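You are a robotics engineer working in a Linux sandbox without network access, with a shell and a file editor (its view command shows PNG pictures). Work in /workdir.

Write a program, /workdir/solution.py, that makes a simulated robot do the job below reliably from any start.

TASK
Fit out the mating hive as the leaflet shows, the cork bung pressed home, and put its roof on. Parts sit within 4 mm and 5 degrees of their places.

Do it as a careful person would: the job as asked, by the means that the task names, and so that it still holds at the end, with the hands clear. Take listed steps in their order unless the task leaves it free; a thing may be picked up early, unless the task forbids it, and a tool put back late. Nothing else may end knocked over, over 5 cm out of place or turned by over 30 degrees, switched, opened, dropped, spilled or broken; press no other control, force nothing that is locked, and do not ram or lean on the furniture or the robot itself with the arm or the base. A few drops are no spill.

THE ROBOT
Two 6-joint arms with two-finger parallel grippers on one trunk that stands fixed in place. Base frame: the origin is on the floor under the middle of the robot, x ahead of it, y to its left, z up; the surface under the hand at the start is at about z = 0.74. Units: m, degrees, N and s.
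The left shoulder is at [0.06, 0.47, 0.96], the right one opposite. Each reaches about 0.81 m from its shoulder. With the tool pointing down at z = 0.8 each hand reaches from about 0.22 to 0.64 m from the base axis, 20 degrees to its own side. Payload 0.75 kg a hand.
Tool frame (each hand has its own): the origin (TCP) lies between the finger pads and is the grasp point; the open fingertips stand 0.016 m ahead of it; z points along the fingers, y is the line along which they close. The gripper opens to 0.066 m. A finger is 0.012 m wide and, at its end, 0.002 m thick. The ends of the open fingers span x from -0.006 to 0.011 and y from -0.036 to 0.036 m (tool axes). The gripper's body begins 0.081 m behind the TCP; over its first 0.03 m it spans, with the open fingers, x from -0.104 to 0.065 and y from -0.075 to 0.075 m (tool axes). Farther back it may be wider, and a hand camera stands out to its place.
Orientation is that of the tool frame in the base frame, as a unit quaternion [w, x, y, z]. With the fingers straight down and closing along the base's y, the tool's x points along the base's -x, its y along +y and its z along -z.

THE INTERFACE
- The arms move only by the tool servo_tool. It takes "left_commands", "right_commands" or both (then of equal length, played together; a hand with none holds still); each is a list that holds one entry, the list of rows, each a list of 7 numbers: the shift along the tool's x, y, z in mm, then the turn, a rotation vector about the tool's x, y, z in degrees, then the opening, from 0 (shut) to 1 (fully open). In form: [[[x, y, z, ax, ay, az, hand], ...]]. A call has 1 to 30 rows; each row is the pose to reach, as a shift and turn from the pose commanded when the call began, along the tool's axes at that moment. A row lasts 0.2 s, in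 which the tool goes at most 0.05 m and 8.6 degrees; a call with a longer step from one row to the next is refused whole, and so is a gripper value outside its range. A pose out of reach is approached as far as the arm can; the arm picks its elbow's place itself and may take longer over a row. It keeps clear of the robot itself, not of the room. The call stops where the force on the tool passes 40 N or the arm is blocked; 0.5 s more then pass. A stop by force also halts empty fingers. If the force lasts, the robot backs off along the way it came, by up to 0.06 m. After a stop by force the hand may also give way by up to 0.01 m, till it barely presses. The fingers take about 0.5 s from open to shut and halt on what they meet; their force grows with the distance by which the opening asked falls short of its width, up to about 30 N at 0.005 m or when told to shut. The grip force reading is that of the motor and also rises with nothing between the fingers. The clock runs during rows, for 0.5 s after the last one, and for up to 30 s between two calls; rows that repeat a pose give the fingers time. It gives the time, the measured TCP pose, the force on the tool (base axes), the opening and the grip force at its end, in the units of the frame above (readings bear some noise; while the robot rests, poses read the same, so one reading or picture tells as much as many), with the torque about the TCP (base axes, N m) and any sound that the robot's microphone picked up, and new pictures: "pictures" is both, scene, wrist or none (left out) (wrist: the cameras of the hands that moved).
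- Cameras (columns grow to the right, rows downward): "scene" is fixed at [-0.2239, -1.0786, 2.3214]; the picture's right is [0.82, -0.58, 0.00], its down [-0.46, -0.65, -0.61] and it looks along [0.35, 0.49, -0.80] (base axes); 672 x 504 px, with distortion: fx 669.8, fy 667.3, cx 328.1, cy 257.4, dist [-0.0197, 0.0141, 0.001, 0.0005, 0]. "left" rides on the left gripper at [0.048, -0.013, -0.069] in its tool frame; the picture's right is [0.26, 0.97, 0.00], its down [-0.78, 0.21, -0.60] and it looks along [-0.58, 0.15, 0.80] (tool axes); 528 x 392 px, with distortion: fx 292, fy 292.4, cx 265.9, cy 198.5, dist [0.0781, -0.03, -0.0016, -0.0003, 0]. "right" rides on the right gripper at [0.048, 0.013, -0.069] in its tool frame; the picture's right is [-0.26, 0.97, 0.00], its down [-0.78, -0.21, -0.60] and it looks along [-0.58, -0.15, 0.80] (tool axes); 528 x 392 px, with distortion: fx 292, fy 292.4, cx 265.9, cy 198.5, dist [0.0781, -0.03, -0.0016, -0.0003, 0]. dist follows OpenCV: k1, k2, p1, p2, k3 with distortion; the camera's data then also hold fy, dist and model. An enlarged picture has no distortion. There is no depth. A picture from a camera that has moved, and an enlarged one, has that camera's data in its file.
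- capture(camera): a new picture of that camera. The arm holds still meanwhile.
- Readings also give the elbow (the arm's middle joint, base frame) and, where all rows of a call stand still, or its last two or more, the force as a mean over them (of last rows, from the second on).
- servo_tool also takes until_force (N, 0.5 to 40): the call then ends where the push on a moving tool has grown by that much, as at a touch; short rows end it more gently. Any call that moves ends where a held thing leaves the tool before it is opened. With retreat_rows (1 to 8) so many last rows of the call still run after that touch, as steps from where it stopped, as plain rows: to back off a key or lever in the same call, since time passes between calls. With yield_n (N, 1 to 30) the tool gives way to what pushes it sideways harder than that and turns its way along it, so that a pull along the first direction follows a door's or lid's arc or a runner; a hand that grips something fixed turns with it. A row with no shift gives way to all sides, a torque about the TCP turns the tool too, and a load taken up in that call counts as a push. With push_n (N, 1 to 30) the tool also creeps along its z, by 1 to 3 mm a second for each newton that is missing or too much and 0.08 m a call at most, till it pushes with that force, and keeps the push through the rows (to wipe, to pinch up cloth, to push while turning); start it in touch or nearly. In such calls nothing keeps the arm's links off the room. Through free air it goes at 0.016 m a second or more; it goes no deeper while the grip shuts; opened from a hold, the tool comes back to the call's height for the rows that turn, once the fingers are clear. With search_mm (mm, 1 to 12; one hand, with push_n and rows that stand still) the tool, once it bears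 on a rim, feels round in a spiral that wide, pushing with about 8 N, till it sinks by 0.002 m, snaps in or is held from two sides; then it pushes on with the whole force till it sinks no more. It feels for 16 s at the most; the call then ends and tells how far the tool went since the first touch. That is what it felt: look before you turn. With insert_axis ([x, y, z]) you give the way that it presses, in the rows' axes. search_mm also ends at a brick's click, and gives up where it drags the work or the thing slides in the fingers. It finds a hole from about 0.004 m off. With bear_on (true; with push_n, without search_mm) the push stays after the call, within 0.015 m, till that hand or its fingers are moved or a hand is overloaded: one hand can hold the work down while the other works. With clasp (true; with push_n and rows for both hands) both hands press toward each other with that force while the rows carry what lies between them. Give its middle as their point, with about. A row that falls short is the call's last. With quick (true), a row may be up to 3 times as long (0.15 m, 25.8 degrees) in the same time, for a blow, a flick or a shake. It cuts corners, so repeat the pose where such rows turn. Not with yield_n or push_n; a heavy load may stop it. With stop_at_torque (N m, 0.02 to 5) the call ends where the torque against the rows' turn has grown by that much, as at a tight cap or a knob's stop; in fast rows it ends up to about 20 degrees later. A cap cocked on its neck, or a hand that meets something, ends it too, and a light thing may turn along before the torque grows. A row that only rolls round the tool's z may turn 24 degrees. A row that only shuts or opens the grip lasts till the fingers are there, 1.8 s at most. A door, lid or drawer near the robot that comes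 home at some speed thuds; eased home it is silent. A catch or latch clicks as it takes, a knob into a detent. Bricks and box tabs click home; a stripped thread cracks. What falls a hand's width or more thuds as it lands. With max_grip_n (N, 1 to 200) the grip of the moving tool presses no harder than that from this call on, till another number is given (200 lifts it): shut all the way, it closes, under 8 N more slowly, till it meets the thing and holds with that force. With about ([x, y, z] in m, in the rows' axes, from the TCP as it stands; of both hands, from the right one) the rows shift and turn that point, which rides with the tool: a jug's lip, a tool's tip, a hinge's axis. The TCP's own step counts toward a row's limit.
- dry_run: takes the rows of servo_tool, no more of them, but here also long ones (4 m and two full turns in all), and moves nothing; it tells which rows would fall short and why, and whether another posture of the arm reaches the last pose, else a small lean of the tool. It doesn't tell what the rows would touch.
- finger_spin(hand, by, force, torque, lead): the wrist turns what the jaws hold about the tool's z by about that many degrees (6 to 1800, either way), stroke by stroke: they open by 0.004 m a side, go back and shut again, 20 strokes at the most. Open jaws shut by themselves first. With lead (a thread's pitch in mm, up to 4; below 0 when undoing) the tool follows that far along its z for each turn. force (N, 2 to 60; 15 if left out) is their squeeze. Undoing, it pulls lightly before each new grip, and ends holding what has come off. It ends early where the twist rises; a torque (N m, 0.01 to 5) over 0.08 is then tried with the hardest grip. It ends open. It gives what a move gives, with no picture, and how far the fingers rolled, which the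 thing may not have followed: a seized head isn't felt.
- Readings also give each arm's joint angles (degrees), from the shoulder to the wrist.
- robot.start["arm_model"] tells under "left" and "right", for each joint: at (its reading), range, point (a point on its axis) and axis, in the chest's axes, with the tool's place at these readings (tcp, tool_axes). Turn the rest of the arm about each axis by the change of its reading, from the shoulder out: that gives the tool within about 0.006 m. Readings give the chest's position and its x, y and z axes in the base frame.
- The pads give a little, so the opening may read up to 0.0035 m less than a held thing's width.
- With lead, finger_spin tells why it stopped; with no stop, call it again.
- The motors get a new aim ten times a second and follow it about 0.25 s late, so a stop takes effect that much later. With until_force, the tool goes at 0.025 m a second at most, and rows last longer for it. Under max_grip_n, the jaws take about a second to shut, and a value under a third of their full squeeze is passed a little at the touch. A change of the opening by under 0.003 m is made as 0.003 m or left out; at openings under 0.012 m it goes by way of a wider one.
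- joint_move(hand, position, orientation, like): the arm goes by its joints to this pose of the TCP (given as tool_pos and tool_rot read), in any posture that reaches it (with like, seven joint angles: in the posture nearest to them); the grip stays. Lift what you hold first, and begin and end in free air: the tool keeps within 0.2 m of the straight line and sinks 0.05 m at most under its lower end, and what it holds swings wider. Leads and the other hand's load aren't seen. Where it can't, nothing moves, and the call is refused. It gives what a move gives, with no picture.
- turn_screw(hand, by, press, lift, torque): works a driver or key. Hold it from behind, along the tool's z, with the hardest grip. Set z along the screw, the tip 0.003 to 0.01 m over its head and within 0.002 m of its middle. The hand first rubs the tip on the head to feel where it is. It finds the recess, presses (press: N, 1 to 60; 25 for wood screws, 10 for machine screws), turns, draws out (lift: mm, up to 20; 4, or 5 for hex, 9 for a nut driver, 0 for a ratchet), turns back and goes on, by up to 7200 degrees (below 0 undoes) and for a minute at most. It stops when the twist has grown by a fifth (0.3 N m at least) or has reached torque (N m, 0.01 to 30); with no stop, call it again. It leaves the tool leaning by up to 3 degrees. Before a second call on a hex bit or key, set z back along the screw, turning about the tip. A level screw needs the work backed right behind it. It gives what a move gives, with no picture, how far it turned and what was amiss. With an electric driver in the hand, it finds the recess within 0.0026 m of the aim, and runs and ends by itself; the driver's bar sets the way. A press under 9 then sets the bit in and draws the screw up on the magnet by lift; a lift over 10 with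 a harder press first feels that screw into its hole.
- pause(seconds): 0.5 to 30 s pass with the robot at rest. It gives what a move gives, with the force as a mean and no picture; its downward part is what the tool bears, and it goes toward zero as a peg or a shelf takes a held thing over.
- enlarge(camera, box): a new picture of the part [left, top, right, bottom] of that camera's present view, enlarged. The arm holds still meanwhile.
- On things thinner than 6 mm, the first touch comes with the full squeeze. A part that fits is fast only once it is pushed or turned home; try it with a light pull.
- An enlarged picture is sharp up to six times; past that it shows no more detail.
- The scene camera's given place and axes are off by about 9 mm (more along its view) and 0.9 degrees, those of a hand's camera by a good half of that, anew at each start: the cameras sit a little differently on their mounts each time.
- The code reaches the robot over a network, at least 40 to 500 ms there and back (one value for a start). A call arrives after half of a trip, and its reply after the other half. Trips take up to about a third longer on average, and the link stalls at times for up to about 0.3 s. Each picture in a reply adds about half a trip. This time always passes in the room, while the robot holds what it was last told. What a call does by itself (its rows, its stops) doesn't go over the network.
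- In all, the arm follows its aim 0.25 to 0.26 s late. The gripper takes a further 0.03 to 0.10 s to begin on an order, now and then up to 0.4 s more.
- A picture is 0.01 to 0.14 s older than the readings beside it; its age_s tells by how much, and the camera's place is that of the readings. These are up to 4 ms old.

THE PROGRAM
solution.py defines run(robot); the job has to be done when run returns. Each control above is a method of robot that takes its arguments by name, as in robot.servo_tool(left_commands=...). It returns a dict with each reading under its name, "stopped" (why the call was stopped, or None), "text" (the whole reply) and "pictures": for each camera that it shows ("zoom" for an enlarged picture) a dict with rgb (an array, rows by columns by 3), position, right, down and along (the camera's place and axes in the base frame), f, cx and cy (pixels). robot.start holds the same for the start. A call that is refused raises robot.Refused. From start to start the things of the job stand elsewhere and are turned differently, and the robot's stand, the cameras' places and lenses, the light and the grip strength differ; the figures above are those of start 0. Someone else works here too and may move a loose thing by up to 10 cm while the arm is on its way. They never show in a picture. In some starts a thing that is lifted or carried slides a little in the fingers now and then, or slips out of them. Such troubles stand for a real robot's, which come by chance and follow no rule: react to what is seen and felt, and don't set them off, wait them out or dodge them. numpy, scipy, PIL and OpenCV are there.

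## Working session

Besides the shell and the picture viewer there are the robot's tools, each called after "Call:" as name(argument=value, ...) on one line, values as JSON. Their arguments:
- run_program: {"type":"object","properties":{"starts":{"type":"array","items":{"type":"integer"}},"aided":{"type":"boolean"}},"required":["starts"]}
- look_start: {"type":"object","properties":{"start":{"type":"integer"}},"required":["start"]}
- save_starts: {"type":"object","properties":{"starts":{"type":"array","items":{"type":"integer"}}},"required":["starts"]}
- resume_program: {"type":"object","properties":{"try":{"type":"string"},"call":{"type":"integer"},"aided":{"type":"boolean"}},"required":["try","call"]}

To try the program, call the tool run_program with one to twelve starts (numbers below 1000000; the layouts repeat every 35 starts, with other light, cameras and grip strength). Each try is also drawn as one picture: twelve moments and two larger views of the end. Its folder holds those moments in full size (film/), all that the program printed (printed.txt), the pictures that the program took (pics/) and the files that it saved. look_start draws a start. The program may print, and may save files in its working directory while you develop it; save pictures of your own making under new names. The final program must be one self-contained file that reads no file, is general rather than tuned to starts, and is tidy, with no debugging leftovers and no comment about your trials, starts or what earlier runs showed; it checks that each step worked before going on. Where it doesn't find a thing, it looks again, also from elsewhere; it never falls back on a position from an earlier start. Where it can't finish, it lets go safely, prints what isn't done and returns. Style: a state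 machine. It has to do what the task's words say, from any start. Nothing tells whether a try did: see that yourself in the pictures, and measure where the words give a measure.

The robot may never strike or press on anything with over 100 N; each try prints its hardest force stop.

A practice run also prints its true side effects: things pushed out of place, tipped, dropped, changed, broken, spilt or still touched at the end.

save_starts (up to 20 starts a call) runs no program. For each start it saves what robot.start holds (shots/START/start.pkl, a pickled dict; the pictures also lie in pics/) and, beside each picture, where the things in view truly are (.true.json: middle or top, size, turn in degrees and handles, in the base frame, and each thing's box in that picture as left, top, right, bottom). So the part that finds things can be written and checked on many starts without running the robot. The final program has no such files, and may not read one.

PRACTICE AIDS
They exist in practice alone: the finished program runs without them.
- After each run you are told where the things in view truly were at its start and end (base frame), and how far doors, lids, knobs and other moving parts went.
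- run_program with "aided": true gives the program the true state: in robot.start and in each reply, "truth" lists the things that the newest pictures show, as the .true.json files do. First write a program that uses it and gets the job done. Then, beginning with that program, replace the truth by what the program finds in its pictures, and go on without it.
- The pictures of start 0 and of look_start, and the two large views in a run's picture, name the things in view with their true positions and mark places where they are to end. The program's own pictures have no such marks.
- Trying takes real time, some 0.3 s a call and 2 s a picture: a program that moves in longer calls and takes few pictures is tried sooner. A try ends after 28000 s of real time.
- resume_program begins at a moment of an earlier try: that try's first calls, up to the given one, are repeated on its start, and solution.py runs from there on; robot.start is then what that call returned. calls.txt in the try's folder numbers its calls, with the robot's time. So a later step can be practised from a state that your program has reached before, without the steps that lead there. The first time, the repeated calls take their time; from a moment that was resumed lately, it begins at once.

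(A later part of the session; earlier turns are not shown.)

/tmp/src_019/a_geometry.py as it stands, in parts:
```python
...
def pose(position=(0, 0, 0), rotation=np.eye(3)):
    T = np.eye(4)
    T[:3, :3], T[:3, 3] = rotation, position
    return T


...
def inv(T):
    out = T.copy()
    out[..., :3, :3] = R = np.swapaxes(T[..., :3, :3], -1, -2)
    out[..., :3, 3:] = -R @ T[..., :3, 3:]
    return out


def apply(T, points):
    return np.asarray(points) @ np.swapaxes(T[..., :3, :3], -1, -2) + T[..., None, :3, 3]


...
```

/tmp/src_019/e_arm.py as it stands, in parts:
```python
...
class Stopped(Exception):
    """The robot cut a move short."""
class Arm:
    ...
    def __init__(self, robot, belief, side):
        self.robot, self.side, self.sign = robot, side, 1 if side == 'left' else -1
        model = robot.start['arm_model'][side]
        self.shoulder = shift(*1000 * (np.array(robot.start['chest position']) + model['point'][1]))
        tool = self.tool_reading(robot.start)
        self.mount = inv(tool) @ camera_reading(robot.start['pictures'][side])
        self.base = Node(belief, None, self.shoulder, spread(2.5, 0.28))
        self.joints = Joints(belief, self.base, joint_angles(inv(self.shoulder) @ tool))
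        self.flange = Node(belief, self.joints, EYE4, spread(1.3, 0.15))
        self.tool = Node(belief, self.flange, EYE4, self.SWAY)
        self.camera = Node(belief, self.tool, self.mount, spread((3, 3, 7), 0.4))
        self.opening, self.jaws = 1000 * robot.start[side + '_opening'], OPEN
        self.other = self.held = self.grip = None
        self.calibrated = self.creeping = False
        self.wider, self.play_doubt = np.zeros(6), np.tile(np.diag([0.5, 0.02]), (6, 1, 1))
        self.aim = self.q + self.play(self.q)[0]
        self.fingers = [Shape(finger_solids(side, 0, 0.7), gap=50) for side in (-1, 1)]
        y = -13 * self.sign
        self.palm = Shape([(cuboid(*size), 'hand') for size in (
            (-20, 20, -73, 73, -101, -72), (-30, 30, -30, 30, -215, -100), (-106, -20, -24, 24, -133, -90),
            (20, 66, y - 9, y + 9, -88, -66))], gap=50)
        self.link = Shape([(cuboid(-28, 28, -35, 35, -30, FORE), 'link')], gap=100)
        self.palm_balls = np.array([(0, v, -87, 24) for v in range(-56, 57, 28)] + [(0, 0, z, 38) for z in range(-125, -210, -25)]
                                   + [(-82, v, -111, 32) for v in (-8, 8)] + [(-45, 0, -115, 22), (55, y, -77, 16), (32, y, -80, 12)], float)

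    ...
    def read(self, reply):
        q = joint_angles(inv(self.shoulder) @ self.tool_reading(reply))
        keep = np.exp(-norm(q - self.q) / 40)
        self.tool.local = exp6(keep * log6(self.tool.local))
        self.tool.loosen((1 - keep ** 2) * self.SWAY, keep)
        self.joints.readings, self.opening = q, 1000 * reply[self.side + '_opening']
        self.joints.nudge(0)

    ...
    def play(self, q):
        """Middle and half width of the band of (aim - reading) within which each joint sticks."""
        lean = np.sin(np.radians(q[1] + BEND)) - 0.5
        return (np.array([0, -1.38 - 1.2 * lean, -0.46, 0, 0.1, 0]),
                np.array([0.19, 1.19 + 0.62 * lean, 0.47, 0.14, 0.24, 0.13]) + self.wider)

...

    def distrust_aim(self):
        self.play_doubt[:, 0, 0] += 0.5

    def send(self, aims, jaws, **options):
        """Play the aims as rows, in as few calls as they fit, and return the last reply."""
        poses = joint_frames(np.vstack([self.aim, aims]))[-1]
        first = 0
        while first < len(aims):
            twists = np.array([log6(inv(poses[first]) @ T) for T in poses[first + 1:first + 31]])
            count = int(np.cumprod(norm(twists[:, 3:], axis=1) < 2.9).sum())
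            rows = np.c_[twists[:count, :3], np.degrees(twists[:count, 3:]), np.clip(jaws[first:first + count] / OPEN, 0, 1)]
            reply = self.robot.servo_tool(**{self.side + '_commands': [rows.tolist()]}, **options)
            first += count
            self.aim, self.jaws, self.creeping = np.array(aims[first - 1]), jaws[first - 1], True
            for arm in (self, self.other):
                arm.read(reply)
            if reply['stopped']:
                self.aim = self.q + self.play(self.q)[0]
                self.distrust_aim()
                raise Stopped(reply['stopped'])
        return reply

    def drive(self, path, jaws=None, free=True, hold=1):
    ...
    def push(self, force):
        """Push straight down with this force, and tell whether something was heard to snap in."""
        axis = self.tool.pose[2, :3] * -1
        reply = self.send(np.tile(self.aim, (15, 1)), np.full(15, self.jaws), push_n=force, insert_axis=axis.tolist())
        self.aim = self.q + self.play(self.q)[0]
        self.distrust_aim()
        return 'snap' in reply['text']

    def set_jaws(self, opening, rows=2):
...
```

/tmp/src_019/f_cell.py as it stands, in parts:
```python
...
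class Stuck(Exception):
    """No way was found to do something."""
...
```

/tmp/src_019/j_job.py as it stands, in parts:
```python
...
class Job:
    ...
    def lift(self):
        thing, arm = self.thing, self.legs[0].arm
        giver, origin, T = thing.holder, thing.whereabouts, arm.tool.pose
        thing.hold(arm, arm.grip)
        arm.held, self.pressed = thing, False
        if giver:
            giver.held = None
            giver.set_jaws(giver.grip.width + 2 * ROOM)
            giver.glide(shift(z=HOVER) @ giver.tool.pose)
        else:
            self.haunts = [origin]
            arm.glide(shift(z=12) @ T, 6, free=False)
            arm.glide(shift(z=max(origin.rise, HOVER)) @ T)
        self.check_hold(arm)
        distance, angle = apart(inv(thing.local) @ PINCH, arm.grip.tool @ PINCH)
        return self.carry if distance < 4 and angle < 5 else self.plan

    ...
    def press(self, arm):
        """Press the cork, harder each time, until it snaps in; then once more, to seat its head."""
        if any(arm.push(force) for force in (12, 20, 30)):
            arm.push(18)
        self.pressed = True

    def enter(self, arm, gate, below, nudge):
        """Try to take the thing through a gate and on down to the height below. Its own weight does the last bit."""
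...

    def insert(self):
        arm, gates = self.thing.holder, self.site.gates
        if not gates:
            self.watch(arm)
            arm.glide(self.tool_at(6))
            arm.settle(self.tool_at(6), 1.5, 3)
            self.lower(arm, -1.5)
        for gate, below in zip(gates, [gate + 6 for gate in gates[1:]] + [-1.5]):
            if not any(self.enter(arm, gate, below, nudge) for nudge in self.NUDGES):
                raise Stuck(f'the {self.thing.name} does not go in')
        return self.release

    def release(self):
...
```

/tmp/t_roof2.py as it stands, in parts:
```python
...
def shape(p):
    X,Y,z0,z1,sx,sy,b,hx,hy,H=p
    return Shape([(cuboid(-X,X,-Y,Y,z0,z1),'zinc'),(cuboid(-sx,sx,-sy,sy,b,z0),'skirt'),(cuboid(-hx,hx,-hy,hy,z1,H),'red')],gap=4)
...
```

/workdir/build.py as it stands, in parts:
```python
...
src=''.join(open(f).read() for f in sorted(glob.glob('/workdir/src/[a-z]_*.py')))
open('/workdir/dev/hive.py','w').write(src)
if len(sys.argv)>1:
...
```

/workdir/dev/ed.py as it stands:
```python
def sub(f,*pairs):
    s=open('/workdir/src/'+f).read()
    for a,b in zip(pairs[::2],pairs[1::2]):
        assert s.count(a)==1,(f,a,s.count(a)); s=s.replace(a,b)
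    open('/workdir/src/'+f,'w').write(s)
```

```bash
cd /workdir && python3 - <<'E'
import sys; sys.path.insert(0,'/workdir/dev')
from ed import sub
sub('e_arm.py',
"        self.calibrated = self.creeping = False\n","        self.calibrated = self.creeping = self.snapped = False\n",
"""        \"\"\"Play the aims as rows, in as few calls as they fit, and return the last reply.\"\"\"""","""        \"\"\"Play the aims as rows, in as few calls as they fit.\"\"\"""",
"""            for arm in (self, self.other):
                arm.read(reply)
            if reply['stopped']:
                self.aim = self.q + self.play(self.q)[0]
                self.distrust_aim()
                raise Stopped(reply['stopped'])
        return reply
""","""            self.snapped |= 'snap' in reply['text']
            for arm in (self, self.other):
                arm.read(reply)
            if reply['stopped']:
                self.lose_aim()
                raise Stopped(reply['stopped'])
""",
"""    def distrust_aim(self):
        self.play_doubt""","""    def lose_aim(self):
        \"\"\"The robot has changed the aim by itself, to about where the arm is.\"\"\"
        self.aim = self.q + self.play(self.q)[0]
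        self.play_doubt""",
"""        \"\"\"Push straight down with this force, and tell whether something was heard to snap in.\"\"\"
        axis = self.tool.pose[2, :3] * -1
        reply = self.send(np.tile(self.aim, (15, 1)), np.full(15, self.jaws), push_n=force, insert_axis=axis.tolist())
        self.aim = self.q + self.play(self.q)[0]
        self.distrust_aim()
        return 'snap' in reply['text']
""","""        \"\"\"Push straight down with this force.\"\"\"
        axis = -self.tool.pose[2, :3]
        self.send(np.tile(self.aim, (15, 1)), np.full(15, self.jaws), push_n=force, insert_axis=axis.tolist())
        self.lose_aim()
""")
sub('j_job.py',
"        arm.held, self.pressed = thing, False\n","        arm.held, arm.snapped, self.pressed = thing, False, False\n",
"""        \"\"\"Press the cork, harder each time, until it snaps in; then once more, to seat its head.\"\"\"
        if any(arm.push(force) for force in (12, 20, 30)):
            arm.push(18)
        self.pressed = True
""","""        \"\"\"Press the cork in, then down on its head, and harder still if it has not been heard to snap home.\"\"\"
        arm.push(12)
        arm.push(18)
        if not arm.snapped:
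            arm.push(30)
        self.pressed = True
""",
"""            if not any(self.enter(arm, gate, below, nudge) for nudge in self.NUDGES):
                raise Stuck(f'the {self.thing.name} does not go in')
        return self.release
""","""            self.pass_gate(arm, gate, below)
        return self.release
""",
"""    def insert(self):""","""    def pass_gate(self, arm, gate, below):
        \"\"\"Try a gate at several spots, each time aiming off against the way the thing has strayed on its way down.\"\"\"
        stray, middle = np.zeros(2), self.thing.shape.middle
        for nudge in self.NUDGES:
            if self.enter(arm, gate, below, nudge - stray):
                return
            off = (apply(inv(self.site.pose) @ self.thing.pose, middle)[0] - middle)[:2]
            stray = np.clip(stray + 0.4 * (off - nudge), -1.5, 1.5)
        raise Stuck(f'the {self.thing.name} does not go in')

    def insert(self):""")
E
grep -n "distrust_aim" src/*.py dev/hooks.py; cat src/a_geometry.py; cat build.py; python3 -m pyflakes --version; python3 -m ruff --version
```

```text
"""Fit out the mating hive.

Every part is a small solid model that is found, and then followed, by matching its edges in the
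pictures. One Kalman filter holds the poses of the parts together with the errors of the arms and
cameras. A state machine takes the leaflet's steps in order and looks at the result of each.
Lengths are in millimetres and angles in degrees, except in twists (exp6, log6), which use radians.
"""
from collections import Counter, namedtuple
from contextlib import suppress
from functools import lru_cache

import cv2
import numpy as np
from scipy.spatial import ConvexHull, cKDTree
from scipy.spatial.transform import Rotation

BENCH = 740.0
EYE4 = np.eye(4)
norm = np.linalg.norm

# How paints differ from the bench's wood in brightness, in red over green and in green over blue.
TINTS = {'wood': (0.15, -0.02, 0), 'green': (-0.25, -0.39, -0.07), 'zinc': (0.2, -0.23, -0.24), 'red': (-0.35, 0.07, -0.17),
         'white': (0.03, -0.17, -0.17), 'yellow': (0.03, -0.07, 0.45), 'orange': (-0.05, 0.27, 0.24)}


# ------------------------------------------------------------------------------------------ poses

def pose(position=(0, 0, 0), rotation=np.eye(3)):
    T = np.eye(4)
    T[:3, :3], T[:3, 3] = rotation, position
    return T


def shift(x=0.0, y=0.0, z=0.0):
    p = np.stack(np.broadcast_arrays(x, y, z), -1)
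    T = np.tile(EYE4, p.shape[:-1] + (1, 1))
    T[..., :3, 3] = p
    return T


def turn(axis, angle):
    a = np.radians(angle)
    i, j = {'x': (1, 2), 'y': (2, 0), 'z': (0, 1)}[axis]
    T = np.tile(EYE4, np.shape(a) + (1, 1))
    T[..., i, i] = T[..., j, j] = np.cos(a)
    T[..., j, i], T[..., i, j] = np.sin(a), -np.sin(a)
    return T


def inv(T):
    out = T.copy()
    out[..., :3, :3] = R = np.swapaxes(T[..., :3, :3], -1, -2)
    out[..., :3, 3:] = -R @ T[..., :3, 3:]
    return out


def apply(T, points):
    return np.asarray(points) @ np.swapaxes(T[..., :3, :3], -1, -2) + T[..., None, :3, 3]


def exp6(twist):
    return pose(twist[:3], Rotation.from_rotvec(twist[3:]).as_matrix())


def log6(T):
    return np.r_[T[:3, 3], Rotation.from_matrix(T[:3, :3]).as_rotvec()]


def adjoint(T):
    R = T[:3, :3]
    return np.block([[R, np.cross(T[:3, 3], R.T).T], [np.zeros((3, 3)), R]])


def apart(A, B):
    """Distance and angle between two poses."""
    twist = log6(inv(A) @ B)
    return norm(twist[:3]), np.degrees(norm(twist[3:]))


def between(A, B, shares):
    twist = log6(inv(A) @ B)
    return np.array([A @ exp6(twist * share) for share in shares])


def spread(length, angle):
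    """Covariance of a twist from standard deviations (one for all axes, or one for each)."""
    return np.diag(np.r_[np.ones(3) * length, np.ones(3) * np.radians(angle)] ** 2)


def grid(*axes):
    return [a.ravel() for a in np.meshgrid(*axes, indexing='ij')]


# ----------------------------------------------------------------------------------------- solids

def cuboid(x0, x1, y0, y1, z0, z1):
    return np.stack(grid((x0, x1), (y0, y1), (z0, z1)), 1).astype(float)


def circle(radius, z, x=0.0, y=0.0):
    a = np.arange(24) * np.pi / 12
    return np.c_[x + radius * np.cos(a), y + radius * np.sin(a), np.full(24, z)]


def lathe(*radii_and_heights):
    return np.vstack([circle(r, z) for r, z in radii_and_heights])


def prism(outline, axis, *levels):
    return np.vstack([np.insert(np.array(outline, float), axis, level, axis=1) for level in levels])


class Shape:
    """A union of convex solids, each given as (corners, paint), and closed marks as (points, normal).

    It keeps sample points along those edges that can show in a picture. A 'plain' solid shows none,
    a 'black' one only its outline."""

    def __init__(self, solids, marks=(), gap=2.5):
        hulls = [ConvexHull(corners) for corners, _ in solids]
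        planes = [np.unique(hull.equations.round(5), axis=0) for hull in hulls]
        self.solids, self.marks, self.planes = solids, marks, np.vstack(planes)
        self.first = np.cumsum([0] + [len(p) for p in planes[:-1]])
        self.corners = np.vstack([corners for corners, _ in solids])
        self.low, self.high = self.corners.min(0), self.corners.max(0)
        self.middle, self.radius = (self.low + self.high) / 2, norm(self.high - self.low) / 2
        edges = []
        for k, hull in enumerate(hulls):
            normal = hull.equations[:, :3]
            for f, (triangle, neighbours) in enumerate(zip(hull.simplices, hull.neighbors)):
                edges += [(*hull.points[np.delete(triangle, m)].ravel(), *normal[f], *normal[g], k)
                          for m, g in enumerate(neighbours) if g > f and normal[f] @ normal[g] < 0.9999]
        for points, normal in marks:
            edges += [(*a, *b, *normal, *normal, -1) for a, b in zip(points, np.roll(points, 1, axis=0))]
        edges = np.array(edges)
        count = np.maximum(1, np.round(norm(edges[:, 3:6] - edges[:, :3], axis=1) / gap)).astype(int)
        share = np.concatenate([(np.arange(n) + 0.5) / n for n in count])
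        edges, count = np.repeat(edges, count, axis=0), np.repeat(count, count)
        run, n1, n2, solid = edges[:, 3:6] - edges[:, :3], edges[:, 6:9], edges[:, 9:12], edges[:, 12].astype(int)
        points = edges[:, :3] + share[:, None] * run
        paint = np.array([name for _, name in solids] + ['mark'])

        def neighbour(side):
            depth = self.depths(points + 0.15 * side)
            depth[solid >= 0, solid[solid >= 0]] = 1
            return depth.min(1) < 0, paint[depth.argmin(1)] == paint[solid]

        (covered, _), (in1, like1), (in2, like2) = neighbour(n1 + n2), neighbour(n1 - n2), neighbour(n2 - n1)
        seam = ~covered & (in1 & like1 | in2 & like2)
        keep = ((solid < 0) | ~(seam | in1 & in2)) & (paint[solid] != 'plain')
        self.points, self.n1, self.n2 = points[keep], n1[keep], n2[keep]
        self.tangents = (run / norm(run, axis=1, keepdims=True))[keep]
        self.lengths = (norm(run, axis=1) / count)[keep]
        self.rounded = (((n1 * n2).sum(1) > 0.94) & (solid >= 0) | (paint[solid] == 'black'))[keep]
        cell = min(14.0, self.radius / 4)
        self.probes = points[np.unique(np.round(points / cell), axis=0, return_index=True)[1]]

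    def spots(self):
        """For each paint of known colour, a dozen points inside the solids that bear it."""
        inside = {}
        for corners, paint in self.solids:
            inside.setdefault(paint, []).extend((corners + corners.mean(0)) / 2)
        return {paint: np.array(points)[np.linspace(0, len(points) - 1, 12).astype(int)]
                for paint, points in inside.items() if paint in TINTS}

    def depths(self, points):
        return np.maximum.reduceat(points @ self.planes[:, :3].T + self.planes[:, 3], self.first, axis=1)

    def distance(self, points, limit):
        """A lower bound of the points' distances from the shape; good up to the limit."""
        out = norm(np.maximum(np.maximum(self.low - points, points - self.high), 0), axis=-1)
        near = out < limit
        close = points[near]
        if len(close):
            inner = np.concatenate([self.depths(close[i:i + 4000]).min(1) for i in range(0, len(close), 4000)])
            out[near] = np.where(out[near] > 0, np.maximum(inner, out[near]), inner)
        return out

    def hides(self, points, eyes):
        """Whether the shape stands between each point and its eye."""
        ray = eyes - points
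        length = norm(ray, axis=1, keepdims=True)
        ray = ray / length
        along = np.clip(((self.middle - points) * ray).sum(1, keepdims=True), 0, length)
        out = norm(points + along * ray - self.middle, axis=1) < self.radius
        if out.any():
            slope = ray[out] @ self.planes[:, :3].T
            slope[np.abs(slope) < 1e-9] = 1e-9
            cut = -(points[out] @ self.planes[:, :3].T + self.planes[:, 3] + 0.1) / slope
            enter = np.maximum.reduceat(np.where(slope < 0, cut, 0.3), self.first, axis=1)
            leave = np.minimum.reduceat(np.where(slope > 0, cut, length[out]), self.first, axis=1)
            out[out] = (np.maximum(enter, 0.3) < leave).any(1)
        return out

    def showing(self, eye):
        """Indices of the edge samples that show from the eye."""
        front1, front2 = (((eye - self.points) * n).sum(1) > 0 for n in (self.n1, self.n2))
        index = np.flatnonzero(np.where(self.rounded, front1 ^ front2, front1 | front2))
        return index[~self.hides(self.points[index], eye)]


def hidden(points, eyes, bodies):
    """Whether any of the bodies, given as (shape, pose), stands between each point and its eye."""
    out = np.zeros(len(points), bool)
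    for shape, T in bodies:
        back = inv(T)
        out |= shape.hides(apply(back, points), apply(back, eyes))
    return out


def clearance(points, radii, bodies, limit=30.0):
    """For each set of balls (the last axis but one) its least distance from the bodies, up to the limit."""
    out = np.full(points.shape[:-2], limit)
    flat = points.reshape(-1, 3)
    low, high, reach = flat.min(0), flat.max(0), limit + np.max(radii)
    for shape, T in bodies:
        middle = apply(T, shape.middle)[0]
        if norm(middle - np.clip(middle, low, high)) < shape.radius + reach:
            out = np.minimum(out, (shape.distance(apply(inv(T), points), limit + radii) - radii).min(-1))
    return out
"""build.py [hooks files...] : src/*.py (+hooks) -> solution.py ; always also dev/hive.py (no hooks)"""
import sys,glob
src=''.join(open(f).read() for f in sorted(glob.glob('/workdir/src/[a-z]_*.py')))
open('/workdir/dev/hive.py','w').write(src)
if len(sys.argv)>1:
    extra=''.join('\n\n'+open(f).read() for f in sys.argv[1:] if f!='final')
    open('/workdir/solution.py','w').write(src+extra)
    print('solution.py',(src+extra).count('\n'),'lines')
python3.13: No module named pyflakes
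python3.13: No module named ruff
```

```bash
cd /workdir && ls && wc -l src/*.py && diff -r /tmp/src_019 src | head -200
```

```text
build.py
dev
lg.sh
ll.sh
mont.py
off.sh
pics
pics.py
runs
shots
show2.py
show_truth.py
showtag.py
sm.py
solution.py
src
start0
   220 src/a_geometry.py
   126 src/b_parts.py
   221 src/c_vision.py
   142 src/d_belief.py
   321 src/e_arm.py
   274 src/f_cell.py
   233 src/g_plan.py
   210 src/h_find.py
   378 src/j_job.py
  2125 total
diff -r /tmp/src_019/e_arm.py src/e_arm.py
126c126
<         self.calibrated = self.creeping = False
---
>         self.calibrated = self.creeping = self.snapped = False
218c218,220
<     def distrust_aim(self):
---
>     def lose_aim(self):
>         """The robot has changed the aim by itself, to about where the arm is."""
>         self.aim = self.q + self.play(self.q)[0]
222c224
<         """Play the aims as rows, in as few calls as they fit, and return the last reply."""
---
>         """Play the aims as rows, in as few calls as they fit."""
231a234
>             self.snapped |= 'snap' in reply['text']
235,236c238
<                 self.aim = self.q + self.play(self.q)[0]
<                 self.distrust_aim()
---
>                 self.lose_aim()
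238d239
<         return reply
296,301c297,300
<         """Push straight down with this force, and tell whether something was heard to snap in."""
<         axis = self.tool.pose[2, :3] * -1
<         reply = self.send(np.tile(self.aim, (15, 1)), np.full(15, self.jaws), push_n=force, insert_axis=axis.tolist())
<         self.aim = self.q + self.play(self.q)[0]
<         self.distrust_aim()
<         return 'snap' in reply['text']
---
>         """Push straight down with this force."""
>         axis = -self.tool.pose[2, :3]
>         self.send(np.tile(self.aim, (15, 1)), np.full(15, self.jaws), push_n=force, insert_axis=axis.tolist())
>         self.lose_aim()
diff -r /tmp/src_019/j_job.py src/j_job.py
137c137
<         arm.held, self.pressed = thing, False
---
>         arm.held, arm.snapped, self.pressed = thing, False, False
224,226c224,228
<         """Press the cork, harder each time, until it snaps in; then once more, to seat its head."""
<         if any(arm.push(force) for force in (12, 20, 30)):
<             arm.push(18)
---
>         """Press the cork in, then down on its head, and harder still if it has not been heard to snap home."""
>         arm.push(12)
>         arm.push(18)
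>         if not arm.snapped:
>             arm.push(30)
242a245,254
>     def pass_gate(self, arm, gate, below):
>         """Try a gate at several spots, each time aiming off against the way the thing has strayed on its way down."""
>         stray, middle = np.zeros(2), self.thing.shape.middle
>         for nudge in self.NUDGES:
>             if self.enter(arm, gate, below, nudge - stray):
>                 return
>             off = (apply(inv(self.site.pose) @ self.thing.pose, middle)[0] - middle)[:2]
>             stray = np.clip(stray + 0.4 * (off - nudge), -1.5, 1.5)
>         raise Stuck(f'the {self.thing.name} does not go in')
> 
251,252c263
<             if not any(self.enter(arm, gate, below, nudge) for nudge in self.NUDGES):
<                 raise Stuck(f'the {self.thing.name} does not go in')
---
>             self.pass_gate(arm, gate, below)
```

```bash
cd /workdir && cat src/j_job.py
```

```text
# -------------------------------------------------------------------------------------------- job

class Lost(Exception):
    """A thing is not where it was believed to be."""


class Job:
    """The state machine. Each state is a method that returns the next state."""
    TROUBLES, SETBACKS, LEGS = 25, 4, 16    # troubles borne in all and before starting over; grasps for one step
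    NUDGES = (0, 0), (0, 0), (1, 0), (-1, 0), (0, 1), (0, -1), (0, 0)

    def __init__(self, robot):
        self.cell = Cell(robot)
        self.eyes, self.planner = Eyes(self.cell), Planner(self.cell)
        self.finder, self.stager = Finder(self.cell, self.eyes), Stager(self.cell, self.planner)
        self.thing = self.goals = self.legs = self.site = self.trouble = self.failure = None
        self.troubles = self.setbacks = self.surveys = self.attempts = 0
        self.haunts, self.pressed = [], False

    def run(self):
        state = self.survey
        while state:
            try:
                state = state()
            except (Lost, Stuck, Stopped, ValueError, self.cell.robot.Refused) as trouble:
                self.trouble, self.troubles, self.setbacks = trouble, self.troubles + 1, self.setbacks + 1
                state = self.recover if self.troubles < self.TROUBLES + 5 else self.let_go

    # -- deciding

    def survey(self):
        self.thing, self.surveys, self.setbacks = None, self.surveys + 1, 0
        self.finder.survey()
        if not self.finder.agreed() and self.surveys < 3:
            return self.start_over
        self.cell.bound_bench()
        return self.choose

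    def start_over(self):
        """Something has been mistaken, so drop all that is believed of the arms and of where things stand."""
        for arm in self.cell.arms:
            with suppress(Stuck):
                self.cell.park(arm)
        for arm in self.cell.arms:
            arm.unlearn()
        for thing in self.cell.on_bench():
            thing.forget()
        return self.survey

    def choose(self):
        """Tick off a step that is done and take up the next, or first get the box to where the steps can be done."""
        cell = self.cell
        if self.failure or len(cell.fitted) == len(STEPS):
            return self.finish
        if self.setbacks >= self.SETBACKS:
            return self.start_over
        if self.finder.wanted():
            return self.give_up('not found: ' + ', '.join(thing.name for thing in self.finder.wanted()))
        self.thing, site = cell.task()
        if seated(self.thing, site) and (self.pressed or self.thing.name != 'cork'):
            cell.fitted.append(self.thing)
            self.planner.tried.clear()
            self.attempts = self.setbacks = 0
            return self.choose
        self.goals, self.haunts = [site], []
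        urgent = self.planner.plan(self.thing, self.goals)[0] >= DEAR
        better = self.stager.better_place(urgent)
        if better:
            place, blockers = better
            if not blockers:
                self.thing, self.goals = cell.box, [Site(None, place, ())]
            elif urgent or len(cell.fitted) > 2:
                track = [(cell.box.shape, T) for T in self.stager.track(place)]
                self.thing, self.goals = blockers[0], self.planner.free_spots(blockers[0], track)
        return self.plan

    def plan(self):
        thing = self.thing
        self.legs = (self.stager.drag(self.goals[0].pose) if thing is self.cell.box else self.planner.plan(thing, self.goals))[1]
        if thing.holder:
            return self.carry if self.legs else self.shelve
        return self.reach if self.legs else self.give_up(f'no way to move the {thing.name}')

    def shelve(self):
        """Put what is in the hand down somewhere; if it can't be set down properly, then just as it is held."""
        thing, planner = self.thing, self.planner
        self.goals = planner.berths(thing) + planner.free_spots(thing)
        self.legs = planner.plan(thing, self.goals)[1]
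        if not self.legs:
            self.goals = planner.free_spots(thing, rests=[pose(rotation=thing.pose[:3, :3])])
            self.legs = planner.plan(thing, self.goals)[1]
        if not self.legs:
            self.failure = self.failure or f'no place to put the {thing.name} down'
        return self.carry if self.legs else self.let_go

    # -- taking

    def reach(self):
        thing, (arm, grip, _) = self.thing, self.legs[0]
        bodies = self.cell.room + self.cell.bodies(thing) + (arm.other.bodies() if thing.holder else [])
        cost = self.planner.postures(arm, thing, [grip], thing.whereabouts, bodies, True)[:, 0]
        arm.grip = grip._replace(tool=thing.kind.symmetry[cost.argmin()] @ grip.tool)
        expected = thing.pose @ arm.grip.tool
        hover = shift(z=HOVER) @ expected
        self.cell.travel(arm, hover, self.cell.widest_opening(arm, hover, grip.width))
        if not self.eyes.look(arm.side, thing, *thing.bases[::-1]) or thing.bases and thing.bases[-1].missed:
            raise Lost(thing)
        distance, angle = apart(expected, thing.pose @ arm.grip.tool)
        return self.grasp if distance < 12 and angle < 8 or thing.holder else self.plan

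    def grasp(self):
        thing, arm = self.thing, self.legs[0].arm
        self.planner.shun(arm, self.legs[0].grip.tool)
        self.attempts += 1
        if self.attempts > self.LEGS and not self.failure:
            return self.give_up(f'the {thing.name} does not get to its place')
        opening = self.cell.widest_opening(arm, thing.pose @ arm.grip.tool, arm.grip.width, arm.grip.width + 28)
        arm.glide(shift(z=22) @ thing.pose @ arm.grip.tool, jaws=opening)
        if self.eyes.look(arm.side, thing) is False:
            raise Lost(thing)
        T = thing.pose @ arm.grip.tool
        arm.settle(shift(z=22) @ T, 1.5)
        arm.glide(T, 8)
        arm.settle(T, 0.9, 4)
        arm.set_jaws(0)
        if not arm.has(arm.grip):
            arm.set_jaws(opening)
            raise Lost(thing)
        return self.drag if thing is self.cell.box else self.lift

    def lift(self):
        thing, arm = self.thing, self.legs[0].arm
        giver, origin, T = thing.holder, thing.whereabouts, arm.tool.pose
        thing.hold(arm, arm.grip)
        arm.held, arm.snapped, self.pressed = thing, False, False
        if giver:
            giver.held = None
            giver.set_jaws(giver.grip.width + 2 * ROOM)
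            giver.glide(shift(z=HOVER) @ giver.tool.pose)
        else:
            self.haunts = [origin]
            arm.glide(shift(z=12) @ T, 6, free=False)
            arm.glide(shift(z=max(origin.rise, HOVER)) @ T)
        self.check_hold(arm)
        distance, angle = apart(inv(thing.local) @ PINCH, arm.grip.tool @ PINCH)
        return self.carry if distance < 4 and angle < 5 else self.plan

    def check_hold(self, arm):
        if not arm.has(arm.grip) or self.eyes.look(arm.side, arm.held) is False:
            raise Lost(arm.held)

    def drag(self):
        arm, grip, self.site = self.legs[0]
        self.thing.hold(arm, arm.grip)
        arm.held = self.thing
        arm.glide(self.tool_at(0), 10, free=False)
        self.site = Site(None, settled(self.thing, self.thing.pose), ())
        return self.release

    # -- bringing

    def tool_at(self, height, nudge=(0, 0)):
        """The tool's pose with the held thing this high over its site. Over its rails, the slide keeps off the wall."""
        aside = -5 * (self.thing.name == 'slide' and self.site.base is self.cell.box and height > self.site.gates[-1] + 5)
        return shift(z=height) @ self.site.pose @ shift(*nudge) @ shift(y=aside) @ inv(self.thing.local)

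    def carry(self):
        thing, (arm, grip, site) = self.thing, self.legs[0]
        if site.gates is None:
            self.cell.travel(arm, site.pose @ grip.tool)
            thing.loosen(thing.play(1))
            self.check_hold(arm)
            self.legs.pop(0)
            return self.reach
        bodies = self.cell.room + self.cell.bodies(thing)
        cost = self.planner.postures(arm, thing, [present_grip(thing)], site, bodies, False)[:, 0]
        if np.isinf(cost.min()):
            raise Stuck(f'the {thing.name} cannot be put down as it is held')
        self.site = site._replace(local=site.local @ thing.kind.symmetry[cost.argmin()])
        self.cell.travel(arm, self.tool_at(site.rise + 5))
        thing.loosen(thing.play(1))
        self.haunts = [self.site] + self.haunts[-1:]
        if site.gates:
            poses = [shift(z=gate + 3) @ self.site.pose for gate in site.gates]
            _, T = self.eyes.vantage(arm.other, thing, poses, arm.bodies(arm.solve(self.tool_at(0))))
            if T is not None:
                self.cell.travel(arm.other, T)
        return self.insert

    def watch(self, arm):
        """Look at the held thing and its site from both hands."""
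        bases, seen, missed = self.site.bases[::-1], [], []
        for side in (arm.other.side, arm.side):
            seen.append(self.eyes.look(side, self.thing, *bases))
            missed.append(bases and bases[0].missed)
        if not arm.has(arm.grip) or not any(seen):
            raise Lost(self.thing)
        if all(missed):
            raise Lost(bases[0])

    def align(self, arm, height, nudge):
        for _ in range(4):
            arm.settle(self.tool_at(height, nudge), 1.5, 2)
            self.watch(arm)
            error = arm.miss(self.tool_at(height, nudge))
            arm.settle(self.tool_at(height, nudge))
            if error < 2.5:
                return

    def height(self):
        return height_over(self.thing, self.site)

    def lower(self, arm, height, nudge=(0, 0)):
        """Go down to this height in stages, unless the thing is held up on the way."""
        start = self.height()
        for stage in np.linspace(start, height, 2 + int(max(start - height, 0) / 32))[1:]:
            arm.glide(self.tool_at(stage, nudge), 6, free=False)
            if self.height() > max(stage, 0) + 5:
                return

    def press(self, arm):
        """Press the cork in, then down on its head, and harder still if it has not been heard to snap home."""
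        arm.push(12)
        arm.push(18)
        if not arm.snapped:
            arm.push(30)
        self.pressed = True

    def enter(self, arm, gate, below, nudge):
        """Try to take the thing through a gate and on down to the height below. Its own weight does the last bit."""
        self.align(arm, gate + 3.5, nudge)
        self.lower(arm, max(gate - 7, -1.5), nudge)
        if self.thing.name == 'cork' and self.height() < gate - 0.5:
            self.press(arm)
        self.thing.loosen(self.thing.play(1))
        self.watch(arm)
        if self.height() > gate - 2.5:
            return False
        if below < gate - 9:
            self.lower(arm, below)
        return self.height() < (1.8 if self.thing.name == 'cork' else max(below + 5, 10))

    def pass_gate(self, arm, gate, below):
        """Try a gate at several spots, each time aiming off against the way the thing has strayed on its way down."""
        stray, middle = np.zeros(2), self.thing.shape.middle
        for nudge in self.NUDGES:
            if self.enter(arm, gate, below, nudge - stray):
                return
            off = (apply(inv(self.site.pose) @ self.thing.pose, middle)[0] - middle)[:2]
            stray = np.clip(stray + 0.4 * (off - nudge), -1.5, 1.5)
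        raise Stuck(f'the {self.thing.name} does not go in')

    def insert(self):
        arm, gates = self.thing.holder, self.site.gates
        if not gates:
            self.watch(arm)
            arm.glide(self.tool_at(6))
            arm.settle(self.tool_at(6), 1.5, 3)
            self.lower(arm, -1.5)
        for gate, below in zip(gates, [gate + 6 for gate in gates[1:]] + [-1.5]):
            self.pass_gate(arm, gate, below)
        return self.release

    def release(self):
        thing, arm = self.thing, self.thing.holder
        arm.set_jaws(arm.grip.width + 2 * SLACK + 1)
        arm.held = None
        thing.rest(self.site, 4 if thing is self.cell.box else 2.5)
        T = arm.tool.pose
        arm.glide(shift(z=15) @ T, 6, free=False)
        arm.glide(shift(z=HOVER) @ T)
        arm.set_jaws(self.cell.widest_opening(arm, arm.tool.pose, arm.grip.width))
        return self.verify

    def verify(self):
        """See where the thing has come to rest; from another side too if it does not show, or seems to sit badly."""
        thing, arm, site = self.thing, self.legs[0].arm, self.site
        seen = [self.eyes.look(side, thing, *site.bases[::-1]) for side in (arm.side, arm.other.side)[:1 + bool(site.gates)]]
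        if not any(seen) or site.base and len(self.legs) == 1 and not seated(thing, site):
            if not self.eyes.inspect(thing) and not any(seen):
                raise Lost(thing)
        return self.plan if len(self.legs) > 1 else self.choose

    # -- troubles

    def recover(self):
        """Draw the hands back from whatever they were doing, and go on from what is known."""
        for arm in self.cell.arms:
            thing = arm.held
            if thing is self.cell.box:
                arm.set_jaws(arm.grip.width + 2 * ROOM)
                arm.held = None
                thing.rest(Site(None, settled(thing, thing.pose), ()), 4)
            elif thing and not arm.has(arm.grip):
                arm.held = None
                thing.forget()
            if arm.tool.pose[2, 3] < BENCH + 200:
                with suppress(Stopped):
                    arm.glide(shift(z=HOVER) @ arm.tool.pose, 8, free=False)
        if self.troubles > self.TROUBLES and not self.failure:
            return self.give_up('too many troubles')
        if not self.thing:
            return self.survey
        for arm, grip, site in (self.legs or [])[:2]:
            self.planner.shun(arm, site.local @ arm.grip.tool if arm.held else grip.tool)
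        if isinstance(self.trouble, Lost) or not self.thing.known:
            return self.seek
        return self.plan if self.thing.holder else self.choose

    def seek(self):
        """Find a lost thing: in the hand, where it last stood or was to go, or anywhere on the bench."""
        thing = self.trouble.args[0] if isinstance(self.trouble, Lost) else self.thing
        near = thing.pose[:3, 3]
        for arm in self.cell.arms:
            arm.base.loosen(spread(2, 0.2))
        if thing.holder:
            thing.loosen(thing.play(6))
            self.eyes.inspect(thing)
            return self.plan
        for site in [thing.site] if thing.site else self.haunts:
            thing.rest(site, 3)
            if self.eyes.inspect(thing) and not (thing.bases and thing.bases[-1].missed):
                return self.plan if self.thing.holder else self.choose
        root = (thing.bases or [thing])[-1]
        lost = thing if root is not thing and self.eyes.inspect(root) else root
        if self.thing.holder:
            with suppress(Stuck):
                self.cell.stand_aside(self.thing.holder, near)
        lost.forget()
        self.finder.search(near)
        return self.plan if self.thing.holder and lost.known and not self.finder.wanted() else self.choose

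    def give_up(self, reason):
        self.failure = self.failure or reason
        return self.shelve if self.thing and self.thing.holder else self.finish

    def let_go(self):
        """The last resort: lower what is held onto whatever is under it, and open the hand."""
        for arm in self.cell.arms:
            if arm.held:
                ways = shift(z=-np.arange(0, 500, 2.0)) @ arm.tool.pose
                q = arm.solve(ways)
                free = np.isfinite(strain(q)) & (self.cell.gaps(arm, q, self.cell.obstacles(arm)) > 0)
                with suppress(Stopped, self.cell.robot.Refused):
                    arm.glide(ways[free.argmin()], 8, free=False)
                with suppress(Stopped, self.cell.robot.Refused):
                    arm.set_jaws(arm.grip.width + 2 * ROOM)
                    arm.glide(shift(z=HOVER) @ arm.tool.pose, 8, free=False)
        return self.report

    def finish(self):
        for arm in self.cell.arms:
            self.cell.park(arm)
        return self.report

    def report(self):
        left = [step[0] for step in STEPS[len(self.cell.fitted):]]
        print(f'Not done: {", ".join(left)} ({self.failure}).' if left else 'The hive is fitted out and roofed.')


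def height_over(thing, site):
    """How far the corner of a thing that rides highest is over its place at the site."""
    return (apply(thing.pose, thing.shape.corners) - apply(site.pose, thing.shape.corners))[:, 2].max()


def seated(thing, site):
    """Whether a thing sits at the site well within the task's bounds, with no corner riding up on anything."""
    site = min((site._replace(local=site.local @ S) for S in thing.kind.symmetry), key=lambda site: apart(site.pose, thing.pose)[1])
    distance, angle = apart(site.pose @ shift(*thing.shape.middle), thing.pose @ shift(*thing.shape.middle))
    if len(thing.kind.symmetry) > 2:
        angle = np.degrees(norm(site.pose[:3, 2] - thing.pose[:3, 2]))
    return thing.parent is site.base and distance < 3.3 and angle < 4 and height_over(thing, site) < 3


def run(robot):
    Job(robot).run()
```

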